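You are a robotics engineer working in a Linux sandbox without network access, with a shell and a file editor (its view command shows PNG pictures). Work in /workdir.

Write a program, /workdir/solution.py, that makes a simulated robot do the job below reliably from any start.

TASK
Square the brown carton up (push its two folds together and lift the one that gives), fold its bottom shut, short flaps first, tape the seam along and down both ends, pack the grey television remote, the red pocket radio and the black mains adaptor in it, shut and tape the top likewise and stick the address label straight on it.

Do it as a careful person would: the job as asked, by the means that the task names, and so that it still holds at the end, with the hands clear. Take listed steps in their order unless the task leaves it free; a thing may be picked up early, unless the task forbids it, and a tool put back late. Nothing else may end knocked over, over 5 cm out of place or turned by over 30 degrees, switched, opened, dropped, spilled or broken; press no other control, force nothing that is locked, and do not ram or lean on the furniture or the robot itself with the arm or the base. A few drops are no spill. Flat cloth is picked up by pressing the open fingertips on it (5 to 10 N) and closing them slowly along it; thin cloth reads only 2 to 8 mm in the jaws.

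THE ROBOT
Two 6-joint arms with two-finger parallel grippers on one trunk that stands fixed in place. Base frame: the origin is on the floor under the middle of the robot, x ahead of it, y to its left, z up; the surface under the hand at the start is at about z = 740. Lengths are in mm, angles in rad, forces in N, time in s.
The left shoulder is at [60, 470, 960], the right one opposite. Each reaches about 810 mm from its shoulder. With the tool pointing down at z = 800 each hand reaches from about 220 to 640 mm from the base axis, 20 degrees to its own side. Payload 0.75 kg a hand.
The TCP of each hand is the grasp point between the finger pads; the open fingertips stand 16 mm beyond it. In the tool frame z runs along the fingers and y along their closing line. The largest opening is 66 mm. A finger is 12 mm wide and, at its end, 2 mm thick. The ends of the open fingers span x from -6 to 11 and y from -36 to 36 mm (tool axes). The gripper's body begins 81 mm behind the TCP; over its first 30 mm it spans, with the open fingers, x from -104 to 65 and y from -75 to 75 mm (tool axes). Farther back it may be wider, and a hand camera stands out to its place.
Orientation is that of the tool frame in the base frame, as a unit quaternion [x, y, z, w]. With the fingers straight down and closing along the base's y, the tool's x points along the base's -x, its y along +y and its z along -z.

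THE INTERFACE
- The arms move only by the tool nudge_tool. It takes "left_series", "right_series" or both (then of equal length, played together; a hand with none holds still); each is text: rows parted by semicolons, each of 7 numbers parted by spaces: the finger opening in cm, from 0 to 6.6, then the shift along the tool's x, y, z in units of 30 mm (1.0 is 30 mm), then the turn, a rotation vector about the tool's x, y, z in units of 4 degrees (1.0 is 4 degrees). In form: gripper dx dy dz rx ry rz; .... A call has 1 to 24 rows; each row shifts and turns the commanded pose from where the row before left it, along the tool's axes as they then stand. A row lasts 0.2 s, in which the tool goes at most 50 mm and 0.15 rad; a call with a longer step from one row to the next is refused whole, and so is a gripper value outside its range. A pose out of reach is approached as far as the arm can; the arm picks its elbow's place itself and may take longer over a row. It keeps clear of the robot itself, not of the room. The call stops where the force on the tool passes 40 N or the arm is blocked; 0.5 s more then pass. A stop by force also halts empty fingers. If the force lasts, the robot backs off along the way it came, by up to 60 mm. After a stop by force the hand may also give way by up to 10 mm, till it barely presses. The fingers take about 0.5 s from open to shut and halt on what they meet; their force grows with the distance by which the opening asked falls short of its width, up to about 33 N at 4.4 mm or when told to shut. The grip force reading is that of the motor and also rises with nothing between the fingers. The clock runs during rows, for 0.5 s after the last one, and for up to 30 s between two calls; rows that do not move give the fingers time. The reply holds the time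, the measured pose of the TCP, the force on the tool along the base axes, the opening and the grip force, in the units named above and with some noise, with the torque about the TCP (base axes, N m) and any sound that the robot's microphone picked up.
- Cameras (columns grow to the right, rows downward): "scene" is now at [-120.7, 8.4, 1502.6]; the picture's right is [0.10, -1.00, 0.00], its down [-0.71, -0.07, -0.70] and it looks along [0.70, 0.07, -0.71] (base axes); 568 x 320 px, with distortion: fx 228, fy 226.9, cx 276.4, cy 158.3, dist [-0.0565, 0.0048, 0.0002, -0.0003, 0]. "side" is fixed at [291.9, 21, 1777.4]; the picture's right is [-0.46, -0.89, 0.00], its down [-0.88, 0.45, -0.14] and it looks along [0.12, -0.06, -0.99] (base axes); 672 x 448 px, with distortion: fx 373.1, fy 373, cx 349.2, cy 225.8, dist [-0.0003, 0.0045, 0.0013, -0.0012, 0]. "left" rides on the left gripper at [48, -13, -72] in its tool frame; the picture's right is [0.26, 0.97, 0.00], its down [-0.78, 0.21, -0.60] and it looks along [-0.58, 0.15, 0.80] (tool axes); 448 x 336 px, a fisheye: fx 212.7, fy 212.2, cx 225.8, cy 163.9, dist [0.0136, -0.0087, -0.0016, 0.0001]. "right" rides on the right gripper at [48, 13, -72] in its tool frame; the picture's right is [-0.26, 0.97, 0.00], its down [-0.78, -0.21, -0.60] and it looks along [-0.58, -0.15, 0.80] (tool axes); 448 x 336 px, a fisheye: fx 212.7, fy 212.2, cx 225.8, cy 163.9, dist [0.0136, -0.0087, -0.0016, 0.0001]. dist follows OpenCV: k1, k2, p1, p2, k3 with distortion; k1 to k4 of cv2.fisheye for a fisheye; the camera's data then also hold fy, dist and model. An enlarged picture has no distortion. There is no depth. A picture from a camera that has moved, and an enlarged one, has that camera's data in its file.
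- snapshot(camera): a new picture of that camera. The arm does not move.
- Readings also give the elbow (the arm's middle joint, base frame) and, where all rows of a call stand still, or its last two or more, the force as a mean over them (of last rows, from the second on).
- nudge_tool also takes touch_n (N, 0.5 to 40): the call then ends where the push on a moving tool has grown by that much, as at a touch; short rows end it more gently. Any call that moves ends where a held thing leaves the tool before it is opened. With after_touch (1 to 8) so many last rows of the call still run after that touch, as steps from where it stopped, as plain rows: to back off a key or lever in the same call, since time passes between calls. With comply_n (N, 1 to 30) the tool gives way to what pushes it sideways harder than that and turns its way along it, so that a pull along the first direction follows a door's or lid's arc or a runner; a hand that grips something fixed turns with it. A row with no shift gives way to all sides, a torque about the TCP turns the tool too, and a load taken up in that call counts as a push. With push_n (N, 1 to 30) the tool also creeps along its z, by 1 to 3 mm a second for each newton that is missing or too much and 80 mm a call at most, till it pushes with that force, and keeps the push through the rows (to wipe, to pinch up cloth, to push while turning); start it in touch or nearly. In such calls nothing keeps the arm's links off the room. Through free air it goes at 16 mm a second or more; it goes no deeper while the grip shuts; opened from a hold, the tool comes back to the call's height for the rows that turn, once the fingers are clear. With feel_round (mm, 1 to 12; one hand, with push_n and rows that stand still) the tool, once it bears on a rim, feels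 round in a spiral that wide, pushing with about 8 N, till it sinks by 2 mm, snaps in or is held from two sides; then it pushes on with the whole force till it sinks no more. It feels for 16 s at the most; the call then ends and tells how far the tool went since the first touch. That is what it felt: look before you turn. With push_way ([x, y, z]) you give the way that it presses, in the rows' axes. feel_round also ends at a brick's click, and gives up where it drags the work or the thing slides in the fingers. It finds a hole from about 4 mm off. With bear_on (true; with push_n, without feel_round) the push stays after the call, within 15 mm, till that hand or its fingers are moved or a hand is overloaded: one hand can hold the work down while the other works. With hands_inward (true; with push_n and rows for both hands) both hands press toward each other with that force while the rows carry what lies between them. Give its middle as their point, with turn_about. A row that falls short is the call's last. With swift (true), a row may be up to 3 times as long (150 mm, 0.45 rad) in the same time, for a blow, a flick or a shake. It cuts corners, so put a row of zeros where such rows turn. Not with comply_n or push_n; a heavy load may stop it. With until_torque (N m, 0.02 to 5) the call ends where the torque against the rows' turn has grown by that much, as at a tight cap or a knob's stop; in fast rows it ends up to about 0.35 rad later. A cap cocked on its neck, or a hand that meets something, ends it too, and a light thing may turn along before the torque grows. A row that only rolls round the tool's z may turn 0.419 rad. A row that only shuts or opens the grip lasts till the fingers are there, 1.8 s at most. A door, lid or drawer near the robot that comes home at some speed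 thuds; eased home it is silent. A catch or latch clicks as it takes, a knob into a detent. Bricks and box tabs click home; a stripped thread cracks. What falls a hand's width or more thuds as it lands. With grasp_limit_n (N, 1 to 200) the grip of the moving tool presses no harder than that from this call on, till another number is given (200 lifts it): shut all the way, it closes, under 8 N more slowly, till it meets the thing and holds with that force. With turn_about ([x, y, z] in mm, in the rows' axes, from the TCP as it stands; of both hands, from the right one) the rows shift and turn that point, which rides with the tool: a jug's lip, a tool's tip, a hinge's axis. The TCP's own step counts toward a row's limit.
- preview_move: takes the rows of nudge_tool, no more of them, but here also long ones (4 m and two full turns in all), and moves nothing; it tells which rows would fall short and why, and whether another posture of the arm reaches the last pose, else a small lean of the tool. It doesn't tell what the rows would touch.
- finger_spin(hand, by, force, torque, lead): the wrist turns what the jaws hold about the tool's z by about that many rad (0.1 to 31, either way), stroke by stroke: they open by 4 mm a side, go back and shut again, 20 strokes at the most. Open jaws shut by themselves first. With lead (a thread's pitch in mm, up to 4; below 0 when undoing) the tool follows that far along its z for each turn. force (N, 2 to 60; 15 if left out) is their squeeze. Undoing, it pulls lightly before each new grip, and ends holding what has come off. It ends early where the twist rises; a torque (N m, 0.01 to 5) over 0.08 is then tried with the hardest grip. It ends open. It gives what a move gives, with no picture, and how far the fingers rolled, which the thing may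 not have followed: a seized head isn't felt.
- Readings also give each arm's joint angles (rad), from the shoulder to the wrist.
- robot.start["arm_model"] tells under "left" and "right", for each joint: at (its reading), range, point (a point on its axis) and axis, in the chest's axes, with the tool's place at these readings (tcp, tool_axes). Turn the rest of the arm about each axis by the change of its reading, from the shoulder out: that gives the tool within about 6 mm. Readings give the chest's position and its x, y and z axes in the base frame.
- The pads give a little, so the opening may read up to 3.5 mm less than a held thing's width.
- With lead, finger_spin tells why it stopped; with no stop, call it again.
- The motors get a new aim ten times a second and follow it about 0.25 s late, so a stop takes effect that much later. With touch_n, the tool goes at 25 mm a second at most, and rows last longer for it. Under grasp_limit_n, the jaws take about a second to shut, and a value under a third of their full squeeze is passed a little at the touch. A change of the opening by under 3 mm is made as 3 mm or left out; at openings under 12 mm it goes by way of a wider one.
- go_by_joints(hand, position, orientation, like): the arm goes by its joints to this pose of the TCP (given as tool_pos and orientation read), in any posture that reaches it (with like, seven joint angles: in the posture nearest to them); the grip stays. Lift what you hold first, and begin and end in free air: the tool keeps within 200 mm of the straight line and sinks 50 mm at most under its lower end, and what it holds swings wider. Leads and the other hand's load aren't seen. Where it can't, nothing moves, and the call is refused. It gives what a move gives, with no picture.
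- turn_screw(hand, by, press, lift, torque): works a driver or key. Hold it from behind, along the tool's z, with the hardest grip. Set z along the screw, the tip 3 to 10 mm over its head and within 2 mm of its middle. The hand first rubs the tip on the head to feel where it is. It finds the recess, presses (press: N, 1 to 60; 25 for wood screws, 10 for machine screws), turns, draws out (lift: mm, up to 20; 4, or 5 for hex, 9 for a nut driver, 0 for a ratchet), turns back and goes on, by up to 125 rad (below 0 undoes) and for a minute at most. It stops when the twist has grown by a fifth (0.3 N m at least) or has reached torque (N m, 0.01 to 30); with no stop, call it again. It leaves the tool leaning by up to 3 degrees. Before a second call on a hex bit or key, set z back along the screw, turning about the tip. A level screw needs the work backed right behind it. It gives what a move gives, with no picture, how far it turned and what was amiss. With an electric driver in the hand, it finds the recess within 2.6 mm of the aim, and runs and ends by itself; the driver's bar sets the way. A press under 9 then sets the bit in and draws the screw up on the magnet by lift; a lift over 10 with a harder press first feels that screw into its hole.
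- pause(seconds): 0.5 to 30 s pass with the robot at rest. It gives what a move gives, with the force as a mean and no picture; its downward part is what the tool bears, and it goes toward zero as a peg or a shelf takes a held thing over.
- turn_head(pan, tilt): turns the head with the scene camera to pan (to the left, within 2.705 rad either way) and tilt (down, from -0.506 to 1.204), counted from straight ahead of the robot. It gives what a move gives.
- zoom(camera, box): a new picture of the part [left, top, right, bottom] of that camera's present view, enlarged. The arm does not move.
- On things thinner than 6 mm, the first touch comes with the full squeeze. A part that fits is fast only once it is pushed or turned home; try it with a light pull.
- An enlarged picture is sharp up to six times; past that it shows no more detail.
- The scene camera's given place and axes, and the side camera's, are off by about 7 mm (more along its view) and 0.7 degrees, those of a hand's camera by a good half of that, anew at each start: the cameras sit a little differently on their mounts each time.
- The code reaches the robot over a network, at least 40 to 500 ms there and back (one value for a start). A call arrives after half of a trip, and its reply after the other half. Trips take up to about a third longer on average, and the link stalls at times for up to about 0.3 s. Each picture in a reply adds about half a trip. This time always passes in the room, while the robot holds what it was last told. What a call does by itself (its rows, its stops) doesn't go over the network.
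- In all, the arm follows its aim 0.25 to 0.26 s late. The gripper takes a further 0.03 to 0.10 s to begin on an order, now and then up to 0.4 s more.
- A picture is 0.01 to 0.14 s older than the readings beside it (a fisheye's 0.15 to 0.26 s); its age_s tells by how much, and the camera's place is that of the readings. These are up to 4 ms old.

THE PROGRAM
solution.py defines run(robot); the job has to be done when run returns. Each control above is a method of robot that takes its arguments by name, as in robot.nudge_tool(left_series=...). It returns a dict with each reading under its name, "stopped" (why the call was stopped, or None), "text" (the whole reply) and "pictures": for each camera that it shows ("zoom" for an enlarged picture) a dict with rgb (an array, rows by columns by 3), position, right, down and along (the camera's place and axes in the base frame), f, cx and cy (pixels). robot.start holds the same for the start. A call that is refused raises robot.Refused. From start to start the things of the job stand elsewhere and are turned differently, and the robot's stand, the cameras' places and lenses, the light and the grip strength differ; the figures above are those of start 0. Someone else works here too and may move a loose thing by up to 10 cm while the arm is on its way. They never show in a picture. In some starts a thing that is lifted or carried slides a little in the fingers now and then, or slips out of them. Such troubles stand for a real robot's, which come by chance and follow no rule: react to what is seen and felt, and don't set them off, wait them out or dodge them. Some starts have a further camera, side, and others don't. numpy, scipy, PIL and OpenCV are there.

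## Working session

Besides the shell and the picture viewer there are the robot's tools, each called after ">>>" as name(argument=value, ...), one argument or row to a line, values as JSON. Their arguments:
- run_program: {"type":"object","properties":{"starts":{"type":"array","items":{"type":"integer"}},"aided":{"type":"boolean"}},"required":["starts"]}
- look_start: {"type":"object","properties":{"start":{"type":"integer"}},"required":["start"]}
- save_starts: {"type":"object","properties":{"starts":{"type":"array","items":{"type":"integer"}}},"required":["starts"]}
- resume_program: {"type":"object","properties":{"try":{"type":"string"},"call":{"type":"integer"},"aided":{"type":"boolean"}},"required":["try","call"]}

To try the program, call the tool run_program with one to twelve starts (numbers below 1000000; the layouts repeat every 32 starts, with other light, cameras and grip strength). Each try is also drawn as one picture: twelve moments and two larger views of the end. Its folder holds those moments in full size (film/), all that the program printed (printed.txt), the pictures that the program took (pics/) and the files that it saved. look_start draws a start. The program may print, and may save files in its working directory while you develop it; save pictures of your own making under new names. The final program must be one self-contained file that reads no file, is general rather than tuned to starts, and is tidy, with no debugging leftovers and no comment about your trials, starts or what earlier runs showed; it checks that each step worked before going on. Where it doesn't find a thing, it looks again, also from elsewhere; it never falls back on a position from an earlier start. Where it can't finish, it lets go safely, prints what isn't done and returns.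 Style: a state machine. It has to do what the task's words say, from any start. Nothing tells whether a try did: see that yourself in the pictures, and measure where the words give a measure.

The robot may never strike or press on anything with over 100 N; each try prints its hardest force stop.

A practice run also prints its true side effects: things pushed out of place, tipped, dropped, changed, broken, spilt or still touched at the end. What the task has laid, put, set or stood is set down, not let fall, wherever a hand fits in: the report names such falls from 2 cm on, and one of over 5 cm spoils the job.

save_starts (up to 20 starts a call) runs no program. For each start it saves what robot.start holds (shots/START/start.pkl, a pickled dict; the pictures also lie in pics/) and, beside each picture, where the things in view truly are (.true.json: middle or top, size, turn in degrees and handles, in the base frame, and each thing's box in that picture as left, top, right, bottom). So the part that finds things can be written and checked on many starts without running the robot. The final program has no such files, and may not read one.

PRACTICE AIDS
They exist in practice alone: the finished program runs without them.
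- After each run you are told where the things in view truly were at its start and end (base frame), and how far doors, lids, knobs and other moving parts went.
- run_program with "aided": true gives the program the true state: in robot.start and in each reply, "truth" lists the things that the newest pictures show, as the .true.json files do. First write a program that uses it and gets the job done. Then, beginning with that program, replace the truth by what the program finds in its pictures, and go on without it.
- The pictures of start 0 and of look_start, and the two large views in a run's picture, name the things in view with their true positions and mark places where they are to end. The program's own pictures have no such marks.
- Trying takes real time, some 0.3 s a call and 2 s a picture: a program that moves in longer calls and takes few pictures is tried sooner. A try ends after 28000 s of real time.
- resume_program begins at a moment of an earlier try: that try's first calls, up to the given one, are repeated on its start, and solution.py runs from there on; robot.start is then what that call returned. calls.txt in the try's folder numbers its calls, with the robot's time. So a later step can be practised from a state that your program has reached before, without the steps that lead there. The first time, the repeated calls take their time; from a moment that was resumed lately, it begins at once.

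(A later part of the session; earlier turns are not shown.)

```bash
cd /workdir; cat src/d_eyes.py dev.py
```

```text
# ---------------------------------------------------------------- finding things

# Postures in which the hand cameras see the bench from many sides, with the wrists turned in many ways.
SURVEY = {'left': [[0.75, 0.69, 0.86, 0.07, 1.81, -0.43], [0.82, 0.71, 0.84, -0.33, 1.86, -0.97],
                   [0.12, -0.15, 2.07, 0.88, 1.42, -0.94], [0.16, -0.06, 2.2, 0.81, 0.98, -1.67],
                   [0.48, -0.3, 2.12, -0.25, 0.37, -2.18], [1.39, -0.41, 2.36, -1.02, 1.37, -0.13],
                   [1.2, 0.07, 1.9, -0.4, 1.04, 0.42]],
          'right': [[1.29, 0.09, 2.05, -0.71, 1.47, 0.67], [0.82, 0.65, 1.23, -0.66, 1.76, -0.77],
                    [-0.07, 0.18, 1.79, 0.27, 1.25, -1.79], [-0.36, -0.63, 2.7, 0.74, 0.8, -1.98],
                    [0.89, -1.07, 2.67, -0.88, 1.11, -1.15], [-0.28, -0.41, 2.06, 0.37, 1.68, -0.62],
                    [0.71, -0.39, 2.55, 0.93, 0.39, -0.2]]}
# The height at which each thing is looked for, how far it may be turned and how wide a close picture of it is.
SOUGHT = {'remote': (TABLE, 180, 300), 'radio': (TABLE, 180, 300), 'adaptor': (TABLE, 180, 300), 'label': (815, 30, 260),
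          'gun': (770, 60, 480), 'flat carton': (TABLE, 30, 480)}
BENCH = (640, -300, 830), (600, 10, 770), (380, 20, 750), (400, -330, 750)


class Eyes:
    """Takes pictures and finds the things in them."""

    def __init__(self, arms):
        self.arms = arms
        self.errors = dict(left=np.zeros(12), right=np.zeros(12), scene=np.zeros(6))
        self.scene = None
        self.seen = {}

    def snapshot(self, camera):
        picture = self.arms.call('snapshot', camera=camera)['pictures'][camera]
        return View(picture, camera, self.arms.read(camera) if camera in HANDS else None).correct(self.errors)

    def look(self, point, size):
        """An enlarged scene picture that is about size mm wide and high at a point."""
        scene = self.scene
        half = size / 2 * scene.focal / ((point - scene.position) @ scene.axes[:, 2])
        middle = scene.pixels(np.array(point, float))
        box = np.clip(np.r_[middle - half, middle + half], 0, np.tile(scene.rgb.shape[1::-1], 2))
        picture = self.arms.call('zoom', camera='scene', box=[int(side) for side in box])['pictures']['zoom']
        return View(picture, 'scene').correct(self.errors)

    def look_twice(self, point, size):
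        """The enlarged scene picture together with one from the parked right hand."""
        return Views(self.look(point, size), self.snapshot('right'))

    def calibrate(self):
        """Finds the joints' offsets and the cameras' true places from pictures of the bench."""
        arms, views = self.arms, []
        arms.call('turn_head', pan=-0.25, tilt=0.85)
        for postures_ in zip(*SURVEY.values()):
            paths = {h: swing(arms.aim[h], np.array(q)) for h, q in zip(HANDS, postures_)}
            arms.play({h: path + path[-1:] * 2 for h, path in paths.items()}, dict.fromkeys(HANDS, 66))
            views += [self.snapshot(h) for h in HANDS]
        arms.park()
        self.scene = self.snapshot('scene')
        views += [self.look(point, 480) for point in BENCH]
        errors, meeting = camera_errors(views)
        require(meeting > 400, 'the pictures do not agree')
        self.errors = errors
        self.scene.correct(errors)
        for h in HANDS:
            arms.aim[h] = arms.aim[h] + errors[h][6:] - arms.offset[h]
            arms.offset[h] = errors[h][6:]

    def glance(self, point, side=None):
        """A picture of a point from the right hand, held above it and to one side."""
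        arms = self.arms
        outward = unit(at_height(point - SHOULDER['right'], 0))
        side = -170 * outward if side is None else side
        poses = [(at_height(point + side - back * outward, 1030), rot(np.cross(outward, Z), tilt) @ frame(-Z, np.cross(side, Z)))
                 for back in range(0, 200, 20) for tilt in (0, 15, 30)]
        arms.fly({'right': max(poses, key=lambda pose: reaches('right', [pose]))})
        arms.grip('right', 66, rows=2)
        view = self.snapshot('right')
        arms.park('right')
        return view

    def search(self, name, fit, guess, size, least, spans=(40, 140), look=None):
        """Looks for a thing near the guess, then farther from it, and then from the right hand if that is free."""
        look = look or self.look
        for reach in spans:
            place = fit(look(guess.origin, size + 2 * max(0, reach - 40)), guess, reach)
            if reach > 40:
                place = fit(look(place.origin, size), place, 20)
            if place.score > least:
                return place
        if self.arms.parked('right'):
            place = fit(self.glance(guess.origin), guess, spans[-1])
        require(place.score > least, 'the %s is not to be seen' % name)
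        return place

    def find(self, name):
        """Where a thing lies: looked for where it was last seen, and else all over the bench."""
        height, turn, size = SOUGHT[name]
        shape = SHAPES[name]
        whole = 420 if shape.shades else 150
        guess, spans = (self.seen[name], (40, whole)) if name in self.seen else (Place([470, -230, height], 0), (whole,))
        place = self.search(name, lambda *where: shape.locate(*where, turn), guess, size, 0.76 if shape.shades else 0.5, spans)
        self.seen[name] = Place(place.origin, wrap(place.yaw, 180)) if name in ITEMS else place
        return self.seen[name]

    def shifted(self, name, by, least):
        """Whether a thing is no longer where it was last seen."""
        guess = self.seen[name]
        place = SHAPES[name].locate(self.look(guess.origin, SOUGHT[name][2]), guess, by, 2)
        return place.score < least

    def confirm(self, name, hand):
        """Where a thing lies by the camera of the hand that is about to take it."""
        self.arms.grip(hand, 66, rows=1)
        guess = self.seen[name]
        place = SHAPES[name].locate(self.snapshot(hand), guess, 30, 180 if name in ITEMS else 15)
        place = Place(place.origin, guess.yaw + wrap(place.yaw - guess.yaw, 180), score=place.score)
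        still = np.linalg.norm(place.origin - guess.origin) < 14 and abs(place.yaw - guess.yaw) < 10
        require(place.score > 0.62 and still, 'the %s has been moved' % name)
        return place
"""Dev harness: loads src/*.py into one namespace, adds logging, truth and stage snapshots."""
import os,re,sys,glob,pickle,threading,time,traceback,types
_m=types.ModuleType('job'); sys.modules['job']=_m; NS=_m.__dict__
for f in sorted(glob.glob('/workdir/src/*.py')): exec(compile(open(f).read(),f,'exec'),NS)
globals().update({k:v for k,v in NS.items() if not k.startswith('__')})
import util
def f0(v): return '['+' '.join('%.0f'%x for x in np.ravel(v))+']'
def f1(v): return '['+' '.join('%.1f'%x for x in np.ravel(v))+']'
def f2(v): return '['+' '.join('%.2f'%x for x in np.ravel(v))+']'
def watchdog(limit):
    def kill(): time.sleep(limit); print('WATCHDOG',flush=True); os._exit(3)
    threading.Thread(target=kill,daemon=True).start()
class Spy:
    """Wraps the robot: counts calls, keeps the truth, logs."""
    def __init__(s,robot,limit):
        watchdog(limit); s.r=robot; s.start=robot.start; s.Refused=robot.Refused; s.n=0; s.out=open('log.txt','w'); s.truth={}; s.t=robot.start.get('time_s',0)
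        s.no=int(re.search(r'start(\d+)',os.getcwd()).group(1)); s.take(robot.start); s.cams={}; s.job=None; s.watch={}; s.last=''
    def log(s,*a): print(*a,file=s.out,flush=True)
    def take(s,r):
        s.t=r.get('time_s',s.t)
        for t in r.get('truth') or []: s.truth[t['name'].replace('brown carton ','')]=dict(t,t=s.t)
        return r
    def __getattr__(s,name):
        def f(**k):
            s.n+=1; r=s.take(getattr(s.r,name)(**k))
            e=[l for l in r['text'].split('\n') if l.startswith('heard')]
            if r.get('stopped'): e.append('STOP '+str(r['stopped'])[:90])
            if e: s.log('     #%d '%s.n+' / '.join(e)[:200])
            return r
        return f
    def rep(s,tag,hands=('left','right'),box=True):
        a=s.job.arms; t='#%d %s'%(s.n,tag)
        for h in hands:
            p,R=a.pose(h); c,C=a.target(h); tip=p+16*R[:,2]
            if s.job.state=='tape' and h=='right': tip=s.job.box.local(s.job.roller())-[0,0,3.5]
            g=s.truth.get('red tape gun')
            if s.job.state in('take_gun','tape','return_gun') and h=='right' and g and g['t']==s.t and a.width(h)<35:
                G=R@GUN_TO_TOOL.T; c0=np.array(g['centre'],float); d=G.T@(np.array(g['handles'][0])-c0); an=wrap(azimuth(d)-azimuth([-93,-17]))
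                N=c0+G@rot(Z,an)@[140,-51,1]; t+=' gun%s a%.0f T%.2f d%.0f'%(f0(G.T@(N-s.job.roller())),an,np.array(a.reply['right_wrist_torque'])@R[:,2],1000*(a.sent[h]-a.read(h))[5])
            t+=' |%s%s e%s F%s w%.0f'%(h[0].upper(),f0(tip),f0(p-c),f0(a.reply[h+'_ft_force']),a.width(h))
        b=s.box() if box else ''
        s.log(t+(b if b!=s.last else '')); s.last=b
    def dump(s):
        cams={k:dict(v,rgb=np.zeros(v['rgb'].shape[:2]+(0,))) for k,v in s.cams.items()}
        j=s.job; d=dict(arms={k:v for k,v in j.arms.__dict__.items() if k!='robot'},job={k:v for k,v in j.__dict__.items() if k not in('arms','eyes','put_back')},
            eyes={k:v for k,v in j.eyes.__dict__.items() if k not in('arms','S','v')},n=s.n,t=s.t,truth=s.truth,cams=cams)
        d['arms']['reply']={k:v for k,v in j.arms.reply.items() if k!='pictures'}
        pickle.dump(d,open('/workdir/state/%s_%d.pkl'%(os.path.basename(os.getcwd()),s.n),'wb'))
    def box(s):
        T=s.truth; t=' ||'; new=lambda n:n in T and T[n]['t']==s.t
        if new('inside'): t+=' in%s y%.0f'%(f0(T['inside']['top']),wrap(T['inside']['yaw'],180))
        elif new('brown carton'): c=T['brown carton']; t+=' C%s y%.0f'%(f0(c['centre']),c['yaw'])
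        if new('brown carton') and T['brown carton']['tilt']!=90: t+=' t%s'%T['brown carton']['tilt']
        for n in ('left wall','right wall','back wall'):
            if new(n): t+=' sq%.0f'%(T[n]['now'] if n[0]!='b' else 180-T[n]['now']); break
        for n in sorted(T):
            if 'flap' in n and 'brown' not in n and new(n) and abs(T[n]['now'])>1.5 and abs(T[n]['now']-90)>1.5: t+=' %s%.0f'%(''.join(w[0] for w in n.split()[:2]),T[n]['now'])
        if 'label' in s.job.state and new('address label'): c=T['address label']; t+=' L%s y%.0f t%s'%(f0(s.job.box.local(np.array(c['centre']))),wrap(c['yaw']+90-s.job.box.yaw),c.get('tilt'))
        if s.job.state=='pack':
            for k,n in NAMES.items():
                if new(n) and T[n]['centre']!=s.__dict__.get(k): t+=' %s%s y%.0f'%(k[:3],f0(T[n]['centre']),wrap(T[n]['yaw']+90,180)); s.__dict__[k]=T[n]['centre']
        return t
    def look(s,P,size,cam='side'):
        try:
            if cam not in s.cams: s.cams[cam]=s.snapshot(camera=cam)['pictures'][cam]
        except s.Refused: return s.look(P,size,'scene')
        p=s.cams[cam]; uv=util.project(p,P)[0]; hw=size/2*p['f']/((np.asarray(P)-p['position'])@p['along'])
        H,W=p['rgb'].shape[:2]; hw=min(hw,W/2); hh=hw*H/W
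        u=np.clip(uv[0],hw,W-hw); v=np.clip(uv[1],hh,H-hh)
        s.zoom(camera=cam,box=[max(0,int(u-hw)),max(0,int(v-hh)),min(W,int(u+hw)),min(H,int(v+hh))])
_play=Arms.play
def play(self,paths,*a,**k):
    r=_play(self,paths,*a,**k); S=self.robot
    fr=[f for f in traceback.extract_stack() if f.filename.endswith('job.py')]
    fr=[f for f in fr if f.name not in('creep','roll','bear')] or fr
    tag='%s:%d'%(fr[-1].name,fr[-1].lineno) if fr else '?'
    S.rep(tag,list(paths))
    w=S.watch.get(S.job.state)
    if w: S.look(self.tip(list(paths)[-1]) if len(w)>2 else S.job.site.at(up=100),*w[:2])
    return r
Arms.play=play
NAMES={'remote':'grey television remote','radio':'red pocket radio','adaptor':'black mains adaptor'}
RealEyes=Eyes
def keep(S,kind,views,**k):
    for v in views: v.slopes={}; v.shades={}
    os.makedirs('data',exist_ok=True)
    pickle.dump(dict(kind=kind,views=[{a:b for a,b in v.__dict__.items()} for v in views],truth=S.truth,t=S.t,state=S.job.state,upright=S.job.upright,site=S.job.site and (S.job.site.origin,S.job.site.yaw),
        poses={h:S.job.arms.pose(h) for h in HANDS},gauge=np.zeros(3) if S.job.eyes.gauge is None else S.job.eyes.gauge,start=S.no,**k),open('data/%03d_%s.pkl'%(S.n,kind),'wb'))
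def data(pattern):
    for f in sorted(glob.glob('/workdir/runs/%s.pkl'%pattern)):
        d=pickle.load(open(f,'rb')); vs=[]
        for a in d['views']: v=View.__new__(View); v.__dict__.update(a); v.shades={}; vs.append(v)
        d['views']=vs; d['file']=f[14:]; yield d
def true_place(T,k):
    if k in ITEMS: t=T[NAMES[k]]; return t,Place(at_height(t['centre'],TABLE),wrap(t['yaw']+90,180))
    if k=='label': t=T['address label']; return t,Place(at_height(t['centre'],815),t['yaw']+90)
    if k=='gun': t=T['red tape gun']; return t,Place(at_height(np.array(t['centre'])+rot(Z,t['yaw'])@[30,8,1],770),t['yaw'])
    c=T['inside']; y=c['yaw']+90
    if k=='flat carton': return c,Place(at_height(np.array(c['top'])+40*heading(y)-76.5*heading(y+90),TABLE),y)
    if k=='opened carton': return c,Place(at_height(np.array(c['top'])+40*heading(y),TABLE),y)
    return c,Place(at_height(c['top'],TABLE),wrap(c['yaw'],180))
class TrueEyes(RealEyes):
    """The real eyes, with a log and a store of their pictures."""
    def __init__(s,arms): RealEyes.__init__(s,arms); s.S=arms.robot; s.v=[]; s.gauge=None
    def snapshot(s,c): v=RealEyes.snapshot(s,c); s.v.append(v); return v
    def look(s,*a): v=RealEyes.look(s,*a); s.v.append(v); return v
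    def calibrate(s): RealEyes.calibrate(s); s.v=[]; s.S.log('offsets',f1(s.errors['left'][6:]/DEG),f1(s.errors['right'][6:]/DEG))
    def flush(s,kind,p=None):
        if s.v: keep(s.S,kind.replace(' ','-'),s.v,place=p and p.__dict__,box=s.S.job.box and s.S.job.box.__dict__,flaps=s.S.job.flaps)
        s.v=[]
    def note(s,name,f,*a,**k):
        s.flush('misc'); p=None
        try: p=f(s,*a,**k); return p
        finally:
            n=len(s.v); s.flush(name,p); t='  #%d see %s (%d)'%(s.S.n,name,n)
            if p:
                t+=' %s y%.0f s%.2f'%(f0(p.origin[:2]),p.yaw,p.score)+(' '+f0(p.flaps) if hasattr(p,'flaps') else '')+(' lean%d'%p.lean if hasattr(p,'lean') else '')
                try:
                    c,T=true_place(s.S.truth,name)
                    if s.gauge is None: s.gauge=p.origin-T.origin; t+=' gauge'+f0(s.gauge)
                    t+=' err%s %.1f'%(f0((p.origin-T.origin-s.gauge)[:2]),wrap(p.yaw-T.yaw,180))+('' if c['t']>s.S.t-4 else ' old')
                except KeyError: pass
            s.S.log(t)
    def search(s,name,*a,**k): return s.note(name,RealEyes.search,name,*a,**k)
    def confirm(s,name,hand): return s.note(name,RealEyes.confirm,name,hand)
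def peek(j,hand,target,pos,zoom=None):
    a=j.arms; sg=1 if hand=='right' else -1; L=unit([-.58,-.15*sg,.8]); c=np.array([48,13*sg,-72.]); d=unit(np.array(target,float)-pos); best=None
    R0=Rotation.align_vectors([d],[L])[0].as_matrix()
    for r in range(0,360,15):
        R=rot(d,r)@R0; p=pos-R@c
        for q in postures(hand,p,R,10):
            sc=abs(q-a.aim[hand]).sum()+3*R[2,2]
            if p[2]>860 and (best is None or sc<best[0]): best=(sc,p,R)
    a.fly({hand:(best[1]+60*Z,best[2])}); a.go(hand,best[1:]); a.grip(hand,66)
    p=a.call('snapshot',camera=hand)['pictures'][hand]
    if zoom: a.call('zoom',camera=hand,box=[int(226-zoom),int(164-zoom*.75),int(226+zoom),int(164+zoom*.75)])
    a.shift(hand,60*Z); a.park(hand)
def drive(robot,limit=1200,until=(),watch={},true=True,state=None,end=None,most=99):
    S=Spy(robot,limit); S.watch=watch
    if true: NS['Eyes']=TrueEyes
    j=S.job=Job(S)
    if robot.start.get('time_s',0)>0:
        for f in sorted(glob.glob('/workdir/state/*_start%d_*.pkl'%S.no),reverse=True):
            d=pickle.load(open(f,'rb'))
            if abs(d.get('t',d['arms']['reply']['time_s'])-robot.start['time_s'])<2.5 and ('left_joint angles' not in robot.start or np.allclose(d['arms']['reply']['right_joint angles']+d['arms']['reply']['left_joint angles'],robot.start['right_joint angles']+robot.start['left_joint angles'],atol=.01)): break
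        else: raise SystemExit('no state %s %s'%(robot.start['time_s'],list(robot.start)))
        S.log('resumed',f)
        j.arms.__dict__.update(d['arms']); j.__dict__.update(d['job']); j.eyes.__dict__.update(d['eyes']); j.put_back=j.return_gun; S.n=d['n']; S.truth=d['truth']; S.cams=d['cams']; S.t=j.arms.reply['time_s']
    if state: j.state=state
    NS['print']=lambda *a:S.log('  #%d >>'%S.n,*a)
    try:
        for _ in range(100):
            S.dump(); S.log('== %s call %d t %.0f'%(j.state,S.n,S.t))
            if j.state=='done' or j.state in until: break
            was=j.state; j.step(); j.eyes.flush('after-'+was)
            if sum(j.setbacks.values())>most: S.log('too many setbacks'); break
        if end: end(S,j)
    except Exception: S.log(''.join(l for l in traceback.format_exc().split('\n') if 'e_job' in l or not l.startswith(' '))[-500:])
    return S,j
```

```bash
cd /workdir; sed -n 1,400p src/e_job.py
```

```text
# ---------------------------------------------------------------- the job

# The state to go on from after a trouble, where it is not the same one.
RESUME = {'square': 'find_carton', 'arrange': 'find_carton', 'stand': 'find_carton', 'tape': 'check_tape',
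          'return_gun': 'check_tape', 'turn_over': 'find_side', 'stick_label': 'check_label', 'press_label': 'check_label'}
STEPS = 'carton squared', 'bottom shut and taped', 'things packed', 'top shut and taped', 'label stuck on'


class Job:
    """The state machine. Each state is a method that does one step, checks it and names the next state."""

    def __init__(self, robot):
        self.arms = Arms(robot)
        self.eyes = Eyes(self.arms)
        self.state = 'survey'
        self.steps_done = 0
        self.setbacks = collections.Counter()
        self.upright = False
        self.flaps = [0, 0, 0, 0]
        self.packed = []
        self.skew = self.tilt = 0
        self.site = self.box = self.gun = self.put_back = None

    def run(self):
        for _ in range(150):
            if self.state == 'done':
                return
            self.step()
        self.give_up()

    def step(self):
        try:
            self.state = getattr(self, self.state)()
        except Trouble as trouble:
            print('%s: %s' % (self.state, trouble))
            self.setbacks[self.state, self.upright] += 1
            if self.setbacks[self.state, self.upright] > (6 if self.state == 'pack' else 3):
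                self.state = self.give_up()
            else:
                self.let_go(('right',) if self.state == 'take_gun' else HANDS)
                self.state = RESUME.get(self.state, self.state)

    def give_up(self):
        self.let_go(HANDS)
        print('Not done: ' + ', '.join(STEPS[self.steps_done:]))
        return 'done'

    def let_go(self, hands):
        """Sets down what is held, and takes the hands up and out of the way."""
        arms = self.arms
        actions = [self.put_back] if arms.held else []
        for hand in hands:
            actions += [functools.partial(self.withdraw, hand), functools.partial(arms.park, hand)]
        for action in actions:
            try:
                action()
            except Trouble as trouble:
                print('letting go: %s' % trouble)
            arms.held = None

    def withdraw(self, hand):
        arms = self.arms
        if not arms.parked(hand):
            arms.grip(hand, min(66, arms.width(hand) + 14))
            self.rise(hand, 1020 - arms.tip(hand)[2])

    def rise(self, hand, by):
        """Goes up, and as far towards the shoulder as the arm's reach asks."""
        p, axes = self.arms.target(hand)
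        inward = unit(at_height(SHOULDER[hand] - p, 0))
        for back in range(0, 200, 10):
            if reaches(hand, [(p + max(by, 0) * Z + back * inward, axes)]):
                return self.arms.shift(hand, max(by, 0) * Z + back * inward)

    # ------------------------------------------------------------ setting the carton up

    def survey(self):
        self.eyes.calibrate()
        self.eyes.find('label')
        return 'arrange'

    def item_outlines(self):
        return np.concatenate([self.eyes.find(name).outline(*size[:2]) for name, size in ITEMS.items()])

    def choose_site(self, leftmost):
        """Where the carton is to stand: before the label feeder and clear of the things that go into it."""
        site = Place([max(self.eyes.seen['label'].origin[0] - 254, 350), leftmost, TABLE], -10)
        room = site.local(self.item_outlines())[:, 1].min() - HALF_WIDE - 22
        self.site = Place(site.origin + min(0, room) * Y, site.yaw)

    @staticmethod
    def backing(flat, across, up, tilt):
        """The left hand's pose beside the flat carton's left fold."""
        return by_tip(flat.at(0, HALF_FLAT + across, up), leaning(-flat.v, tilt, -flat.u))

    def arrange(self):
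        """Slides the flat carton to where both hands have room and reach at its folds."""
        flat, items, label = self.eyes.find('flat carton'), self.item_outlines(), self.eyes.seen['label']
        gun = self.eyes.find('gun')
        others = np.concatenate([Place(label.at(26), label.yaw).outline(130, 125), Place(gun.at(-120, -25), gun.yaw).outline(130, 30),
                                 gun.origin + circle(55, 0)[:, 0]])

        def room(place):
            """How much more room there is than the hands and the opening carton need."""
            left, right = (Place(place.at(0, side * HALF_FLAT), place.yaw) for side in (1, -1))
            return min(left.distance(items, 50, 80) - 2, right.distance(others, 20, 70) - 5, place.distance(items, 243, 373) - 22,
                       place.distance(others, 243, 373) - 8, place.origin[0] - max(label.origin[0] - 264, 365))

        def tilts(place, spare):
            return [tilt for tilt in (14, 18, 22, 26, 30)
                    if reaches('left', [self.backing(place, 12, up, tilt) for up in (-2, 60)], spare)]

        if room(flat) > 0 and tilts(flat, 4) and abs(flat.yaw) < 16:
            self.tilt = tilts(flat, 4)[0]
            return 'square'
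        self.setbacks['slides'] += 1
        require(self.setbacks['slides'] < 7, 'the flat carton does not go where there is room')
        places = [Place(flat.origin + [x, y, 0], yaw)
                  for x in range(-130, 41, 10) for y in range(-90, 91, 10) for yaw in range(-12, 13, 4)]
        costs = [60 * max(0, 10 - room(place)) + np.linalg.norm(place.origin - flat.origin) + 2 * abs(place.yaw - flat.yaw)
                 for place in places]
        nearest = [(costs[i], places[i]) for i in np.argsort(costs)[:300]]
        goal = min(nearest, key=lambda option: option[0] + 5 * min(tilts(option[1], 14), default=200))[1]
        if np.linalg.norm(goal.origin - flat.origin) + 2 * abs(goal.yaw - flat.yaw) < 12 and tilts(flat, 4):
            self.tilt = tilts(flat, 4)[0]
            return 'square'
        self.slide(flat, goal)
        self.eyes.seen['flat carton'] = goal
        return 'arrange'

    def slide(self, flat, goal):
        arms = self.arms

        def on(place, up):
            return by_tip(place.at(0, -20, up), leaning(place.u, 0, place.v))

        arms.fly({'right': on(flat, 90)}, {'right': 66})
        arms.go('right', on(flat, 25))
        arms.creep({'right': [on(flat, 7)]})
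        arms.press({'right': -12 * Z})
        arms.go('right', on(goal, arms.tip('right')[2] - TABLE), speed=70, spin=20, steady=True)
        arms.shift('right', 90 * Z)
        arms.park('right')

    def square(self):
        """The left hand backs one fold. The right pushes the other, lifts it and leads it over, past upright."""
        arms, flat = self.arms, self.eyes.seen['flat carton']
        pusher = leaning(flat.v, 11, flat.v)

        def left(across, up, tilt=0):
            return self.backing(flat, across, up, max(tilt, self.tilt))

        def right(across, up):
            return by_tip(flat.at(0, across + 3 - HALF_FLAT, up), pusher)

        def arc(angle, up=0):
            return right((160.5 if angle < 70 else 163.5) - 140 * cosd(angle), 140.5 * sind(angle) + up)

        arms.fly({'left': left(12, 60), 'right': right(-2, 60)}, {'left': 40, 'right': 21})
        moved = self.eyes.shifted('flat carton', 8, 0.35)
        require(not moved, 'the flat carton has been moved')
        arms.move({'left': [left(12, 12)], 'right': [right(-2, 16)]}, speed=80)
        arms.creep({'left': [left(12, -2)], 'right': [right(-2, 3)]})
        arms.go('right', right(22, 3), right(30, 10), right(30, 31), right(32, 41), speed=40, steady=True)
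        rise = ((25, 20, 0), (40, 28, 1), (55, 34, 3), (68, 38, 8), (78, 42, 16), (88, 46, 24), (96, 48, 28))
        arms.move({'right': [arc(angle) for angle, _, _ in rise],
                   'left': [left(12 - 0.15 * up, 2 + up, tilt) for _, tilt, up in rise]}, speed=70)
        arms.go('right', arc(96, -5))
        arms.go('left', left(82, 80, 48), left(150, 180, 35))
        arms.go('right', *[arc(angle) for angle in (100, 110, 120, 130)], speed=70)
        arms.call('pause', seconds=7)
        arms.go('right', *[arc(angle, 8) for angle in (120, 110, 100, 90, 80)], speed=60)
        arms.shift('right', 100 * Z - 10 * flat.v)
        arms.park()
        return 'stand'

    def find_carton(self):
        """Sees whether the carton lies flat, lies open or stands."""
        flat = self.eyes.seen.get('flat carton', Place([450, -220, TABLE], 0))
        view = self.eyes.look(flat.at(up=60), 700)
        scores = {'arrange': SHAPES['flat carton'].locate(view, flat, 120, 30).score + 0.05,
                  'stand': fit_tube(view, Place(flat.at(0, 75), flat.yaw), 120).score}
        if self.site:
            scores['fold_short'] = fit_open_box(view, self.on_site(), 120, self.flaps).score
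        return max(scores, key=scores.get)

    def stand(self):
        """Takes the lying tube by its upper bottom flap and stands it on its top flaps."""
        arms, flat = self.arms, self.eyes.seen['flat carton']
        tube = self.eyes.search('opened carton', fit_tube, Place(flat.at(0, 75), flat.yaw), 480, 0.55)
        require(abs(tube.lean) < 20, 'the carton is not square')
        self.steps_done = 1
        self.choose_site(-175)
        pivot, goal = tube.at(121), self.site.at(0, HALF_WIDE)

        def pose(part, tip, back=0):
            axes = rot(Z, tube.yaw + (self.site.yaw - 90 - tube.yaw) * part) @ rot(Y, tip)
            p = pivot + (goal - pivot) * min(1, 1.5 * part) + axes @ [-211 - back, 0, 155.3]
            return p, axes @ frame(rot(Y, 15 - tip / 6) @ X, -Z)

        def raised(pose, by):
            return pose[0] + by * Z, pose[1]

        arms.fly({'right': raised(pose(0, 0, 70), 120)}, {'right': 50})
        arms.go('right', pose(0, 0, 70))
        arms.creep({'right': [pose(0, 0)]}, speed=90)
        arms.grip('right', 0)
        arms.go('right', *[raised(pose(*step), 8) for step in ((0, 15), (0.15, 30), (0.4, 45), (0.65, 58), (0.85, 68), (1, 76))])
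        arms.go('right', pose(1, 83))
        arms.creep({'right': [pose(1, 90)]})
        arms.grip('right', 40)
        arms.shift('right', 90 * Z)
        arms.park('right')
        self.box = self.on_site()
        self.find_box()
        return 'fold_short'

    # ------------------------------------------------------------ folding

    def on_site(self):
        """The middle of the rim, at the height of the upper long flaps' hinges, of a carton on its site."""
        return Place(self.site.at(up=WALL + (CARD if self.upright else FLAP)), self.site.yaw)

    def find_box(self, shut=False):
        guess = self.box or self.on_site()
        if shut:
            self.box = self.eyes.search('shut carton', fit_shut_box, guess, 420, 0.36, (24, 110), self.eyes.look_twice)
        else:
            self.box = self.eyes.search('open carton', lambda *where: fit_open_box(*where, self.flaps), guess, 440, 0.55)
        return self.box

    def fold_short(self):
        for which, end in enumerate((-1, 1)):
            for _ in range(3):
                box = self.find_box()
                if box.flaps[which] > 80:
                    break
                self.crease_short(box, end)
                self.arms.park('right')
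                self.flaps[which] = 86
            else:
                require(self.find_box().flaps[which] > 72, 'a short flap does not stay down')
        return 'fold_long'

    def crease_short(self, box, end):
        """Turns a short flap in by pinching it, lays it flat and then overbends it, so that it stays down."""
        arms, out = self.arms, end * box.u
        lean = 0.12 if end > 0 else 0
        hinge = box.at(110 * end, 8 + 70 * lean, -4.5)

        def axes(tilt):
            return frame(out * sind(tilt) - Z * cosd(tilt) + lean * box.v, -box.u)

        def on_flap(angle, radius, tilt, opening, up=0):
            face = hinge + radius * (Z * cosd(angle) - out * sind(angle)) + CARD * (out * cosd(angle) + Z * sind(angle))
            return by_tip(face - opening / 2 * (out * cosd(tilt) + Z * sind(tilt)) + up * Z, axes(tilt))

        def over(inward, up):
            return by_tip(hinge - inward * out + up * Z, axes(0))

        def creep(*poses, grip=None):
            arms.creep({'right': poses}, None if grip is None else {'right': grip})

        arms.fly({'right': over(0, 100)}, {'right': 50})
        creep(over(-2, 52))
        arms.grip('right', 0)
        creep(*[on_flap(angle, 52, angle, CARD, -1) for angle in (8, 16, 25)])
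        creep(*[on_flap(angle, 52, angle, CARD, -2) for angle in (33, 41, 50)])
        creep(on_flap(53, 52, 42, 24, -2), grip=24)
        creep(on_flap(60, 52, 30, 45, -2), grip=45)
        creep(on_flap(70, 50, 0, 45))
        creep(on_flap(85, 48, 0, 45), on_flap(105, 46, 0, 45))
        arms.go('right', over(60, 30), over(45, 80), over(10, 80), grip=52)
        arms.go('right', over(10, 10), speed=90)
        creep(over(12, -23))
        arms.go('right', over(8, -23), grip=21, steady=True)
        arms.call('pause', seconds=18)
        arms.grip('right', 44)
        arms.go('right', over(14, 100))

    def beside_flap(self, box, hand, angle, off=0.0, radius=55):
        """The pose with a fingertip on the outer face of a long flap, or off it."""
        side = 1 if hand == 'left' else -1
        tip = box.at(0, side * (75 - radius * sind(angle) + (9.5 + off) * cosd(angle)), radius * cosd(angle) + CARD * sind(angle))
        if hand == 'right':
            return by_tip(tip, leaning(box.v, 35, box.u))
        axes = self.holder(box)
        return by_tip(tip + 30 * axes[:, 1] - 20 * box.u, axes)

    @staticmethod
    def stretch(box):
        """By how many degrees more the left hand has to lean to reach a carton that stands far from it."""
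        return np.clip((np.linalg.norm((box.origin - SHOULDER['left'])[:2]) - 735) / 2.5, 0, 11)

    def holder(self, box):
        """The left hand's axes for work on the carton's lid."""
        towards = heading(box.yaw - 55)
        return leaning(towards, 40 + self.stretch(box), np.cross(Z, towards))

    def fold_long(self):
        """Both hands fold the long flaps at once. The left then holds them down, a finger on each."""
        arms, box = self.arms, self.find_box()

        def both(*steps):
            return {h: [self.beside_flap(box, h, *step) for step in steps] for h in HANDS}

        first = -40 if self.upright else 0
        clear = {h: poses[0] for h, poses in both((first, 35)).items()}
        arms.fly({h: (p + 50 * Z, axes) for h, (p, axes) in clear.items()}, {'left': 60, 'right': 50})
        arms.move(both((first, 35), (first, 12)))
        self.flaps[2:] = 50, 50
        for angle in range(first + 20, 81, 20):
            arms.creep(both((angle - 10,), (angle,)), speed=70)
        arms.creep({'left': [self.beside_flap(box, 'left', 82)], 'right': [self.beside_flap(box, 'right', 94)]})
        arms.creep({'left': [by_tip(box.at(-70, 0, 12), self.holder(box))]})
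        arms.creep({'left': [by_tip(box.at(-70, 0, 5), self.holder(box))]})
        arms.press({'left': -14 * Z})
        require(arms.tip('left')[2] < box.origin[2] + 22, 'the long flaps do not go down')
        arms.shift('right', 60 * Z - 40 * box.v)
        arms.park('right')
        return 'take_gun'

    # ------------------------------------------------------------ taping

    def gun_way(self):
        """Tool poses from the gun lying in its place to the gun hanging nose down just over the table."""
        poses, lying = [], self.gun.at(*ROLL_TO_ROLLER)
        for part in np.linspace(0, 1, 13):
            axes = rot(Z, self.gun.yaw + (-95 - self.gun.yaw) * part) @ rot(Y, 90 * part)
            roller = lying + (np.array([self.site.origin[0] + 55, min(-440, self.box.origin[1] - 240), 0]) - lying) * part
            height = TABLE + 30 * cosd(90 * part) + ROLLER * sind(90 * part) + 25 * max(0, part - 0.6)
            poses.append(holding_gun(at_height(roller, height), axes))
        return poses

    def take_gun(self):
        arms = self.arms
        self.find_box(shut=True)
        self.gun = self.eyes.find('gun')
        p, axes = self.gun_way()[0]
        arms.fly({'right': (p + 90 * Z, axes)}, {'right': 66})
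        arms.shift('right', -30 * Z)
        self.gun = self.eyes.confirm('gun', 'right')
        way = self.gun_way()
        arms.go('right', (way[0][0] + 30 * Z, way[0][1]))
        arms.creep({'right': [way[0]]})
        arms.grip('right', 0, rows=4)
        self.check_hold('right', 'gun', HANDLE)
        arms.held, self.put_back = 'gun', self.return_gun
        arms.go('right', *way[1:])
        arms.shift('right', 220 * Z)
        self.check_hold('right', 'gun', HANDLE)
        return 'tape'

    def check_hold(self, hand, name, width):
        if abs(self.arms.width(hand) + 1.5 - width) > 7:
            self.arms.held = None
            raise Trouble('the %s is not in the jaws' % name)

    def roller(self):
        p, axes = self.arms.pose('right')
        return p - axes @ GUN_TO_TOOL.T @ GUN_GRIP

    def bearing(self, normal):
        """The force with which a surface bears the roller, from the torque on the wrist less the gun's weight."""
        p, axes = self.arms.pose('right')
        weight = np.cross(axes @ GUN_TO_TOOL.T @ GUN_MASS, -GUN_WEIGHT * Z)
        torque = 1000 * np.array(self.arms.reply['right_wrist_torque']) - weight
        return torque @ axes[:, 2] / (np.cross(self.roller() - p, normal) @ axes[:, 2])

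    def tape(self):
        """Rolls the tape up the far end, along the seam and down the near end, and cuts it there."""
        arms, box = self.arms, self.box
        lid = Place(box.at(up=CARD), box.yaw)
        aside = 0

        def gun(along, up, lean):
            return holding_gun(lid.at(along, aside, up), gun_axes(-lid.u, lean))

        def roll(*steps):
            arms.go('right', *[gun(*step) for step in steps], speed=50, spin=25, steady=True)

        def where():
            return lid.local(self.roller())[::2]

        def bear(spot, lean, normal, way, force, most):
            """Rolls to a spot and pushes on along a way till the roller bears with that force. Gives the new spot."""
            roll((*spot, lean))
            for _ in range(4):
                step = min(10, most, 6 * (force - self.bearing(normal)))
                if step < 2:
                    break
                spot, most = spot + step * unit(way), most - step
                roll((*spot, lean))
            return spot

        out = HALF_LONG + ROLLER
        arms.go('right', gun(out + 28, 100, 15), gun(out + 28, 100, 15))
        reckoned = Place(self.roller(), lid.yaw)
```

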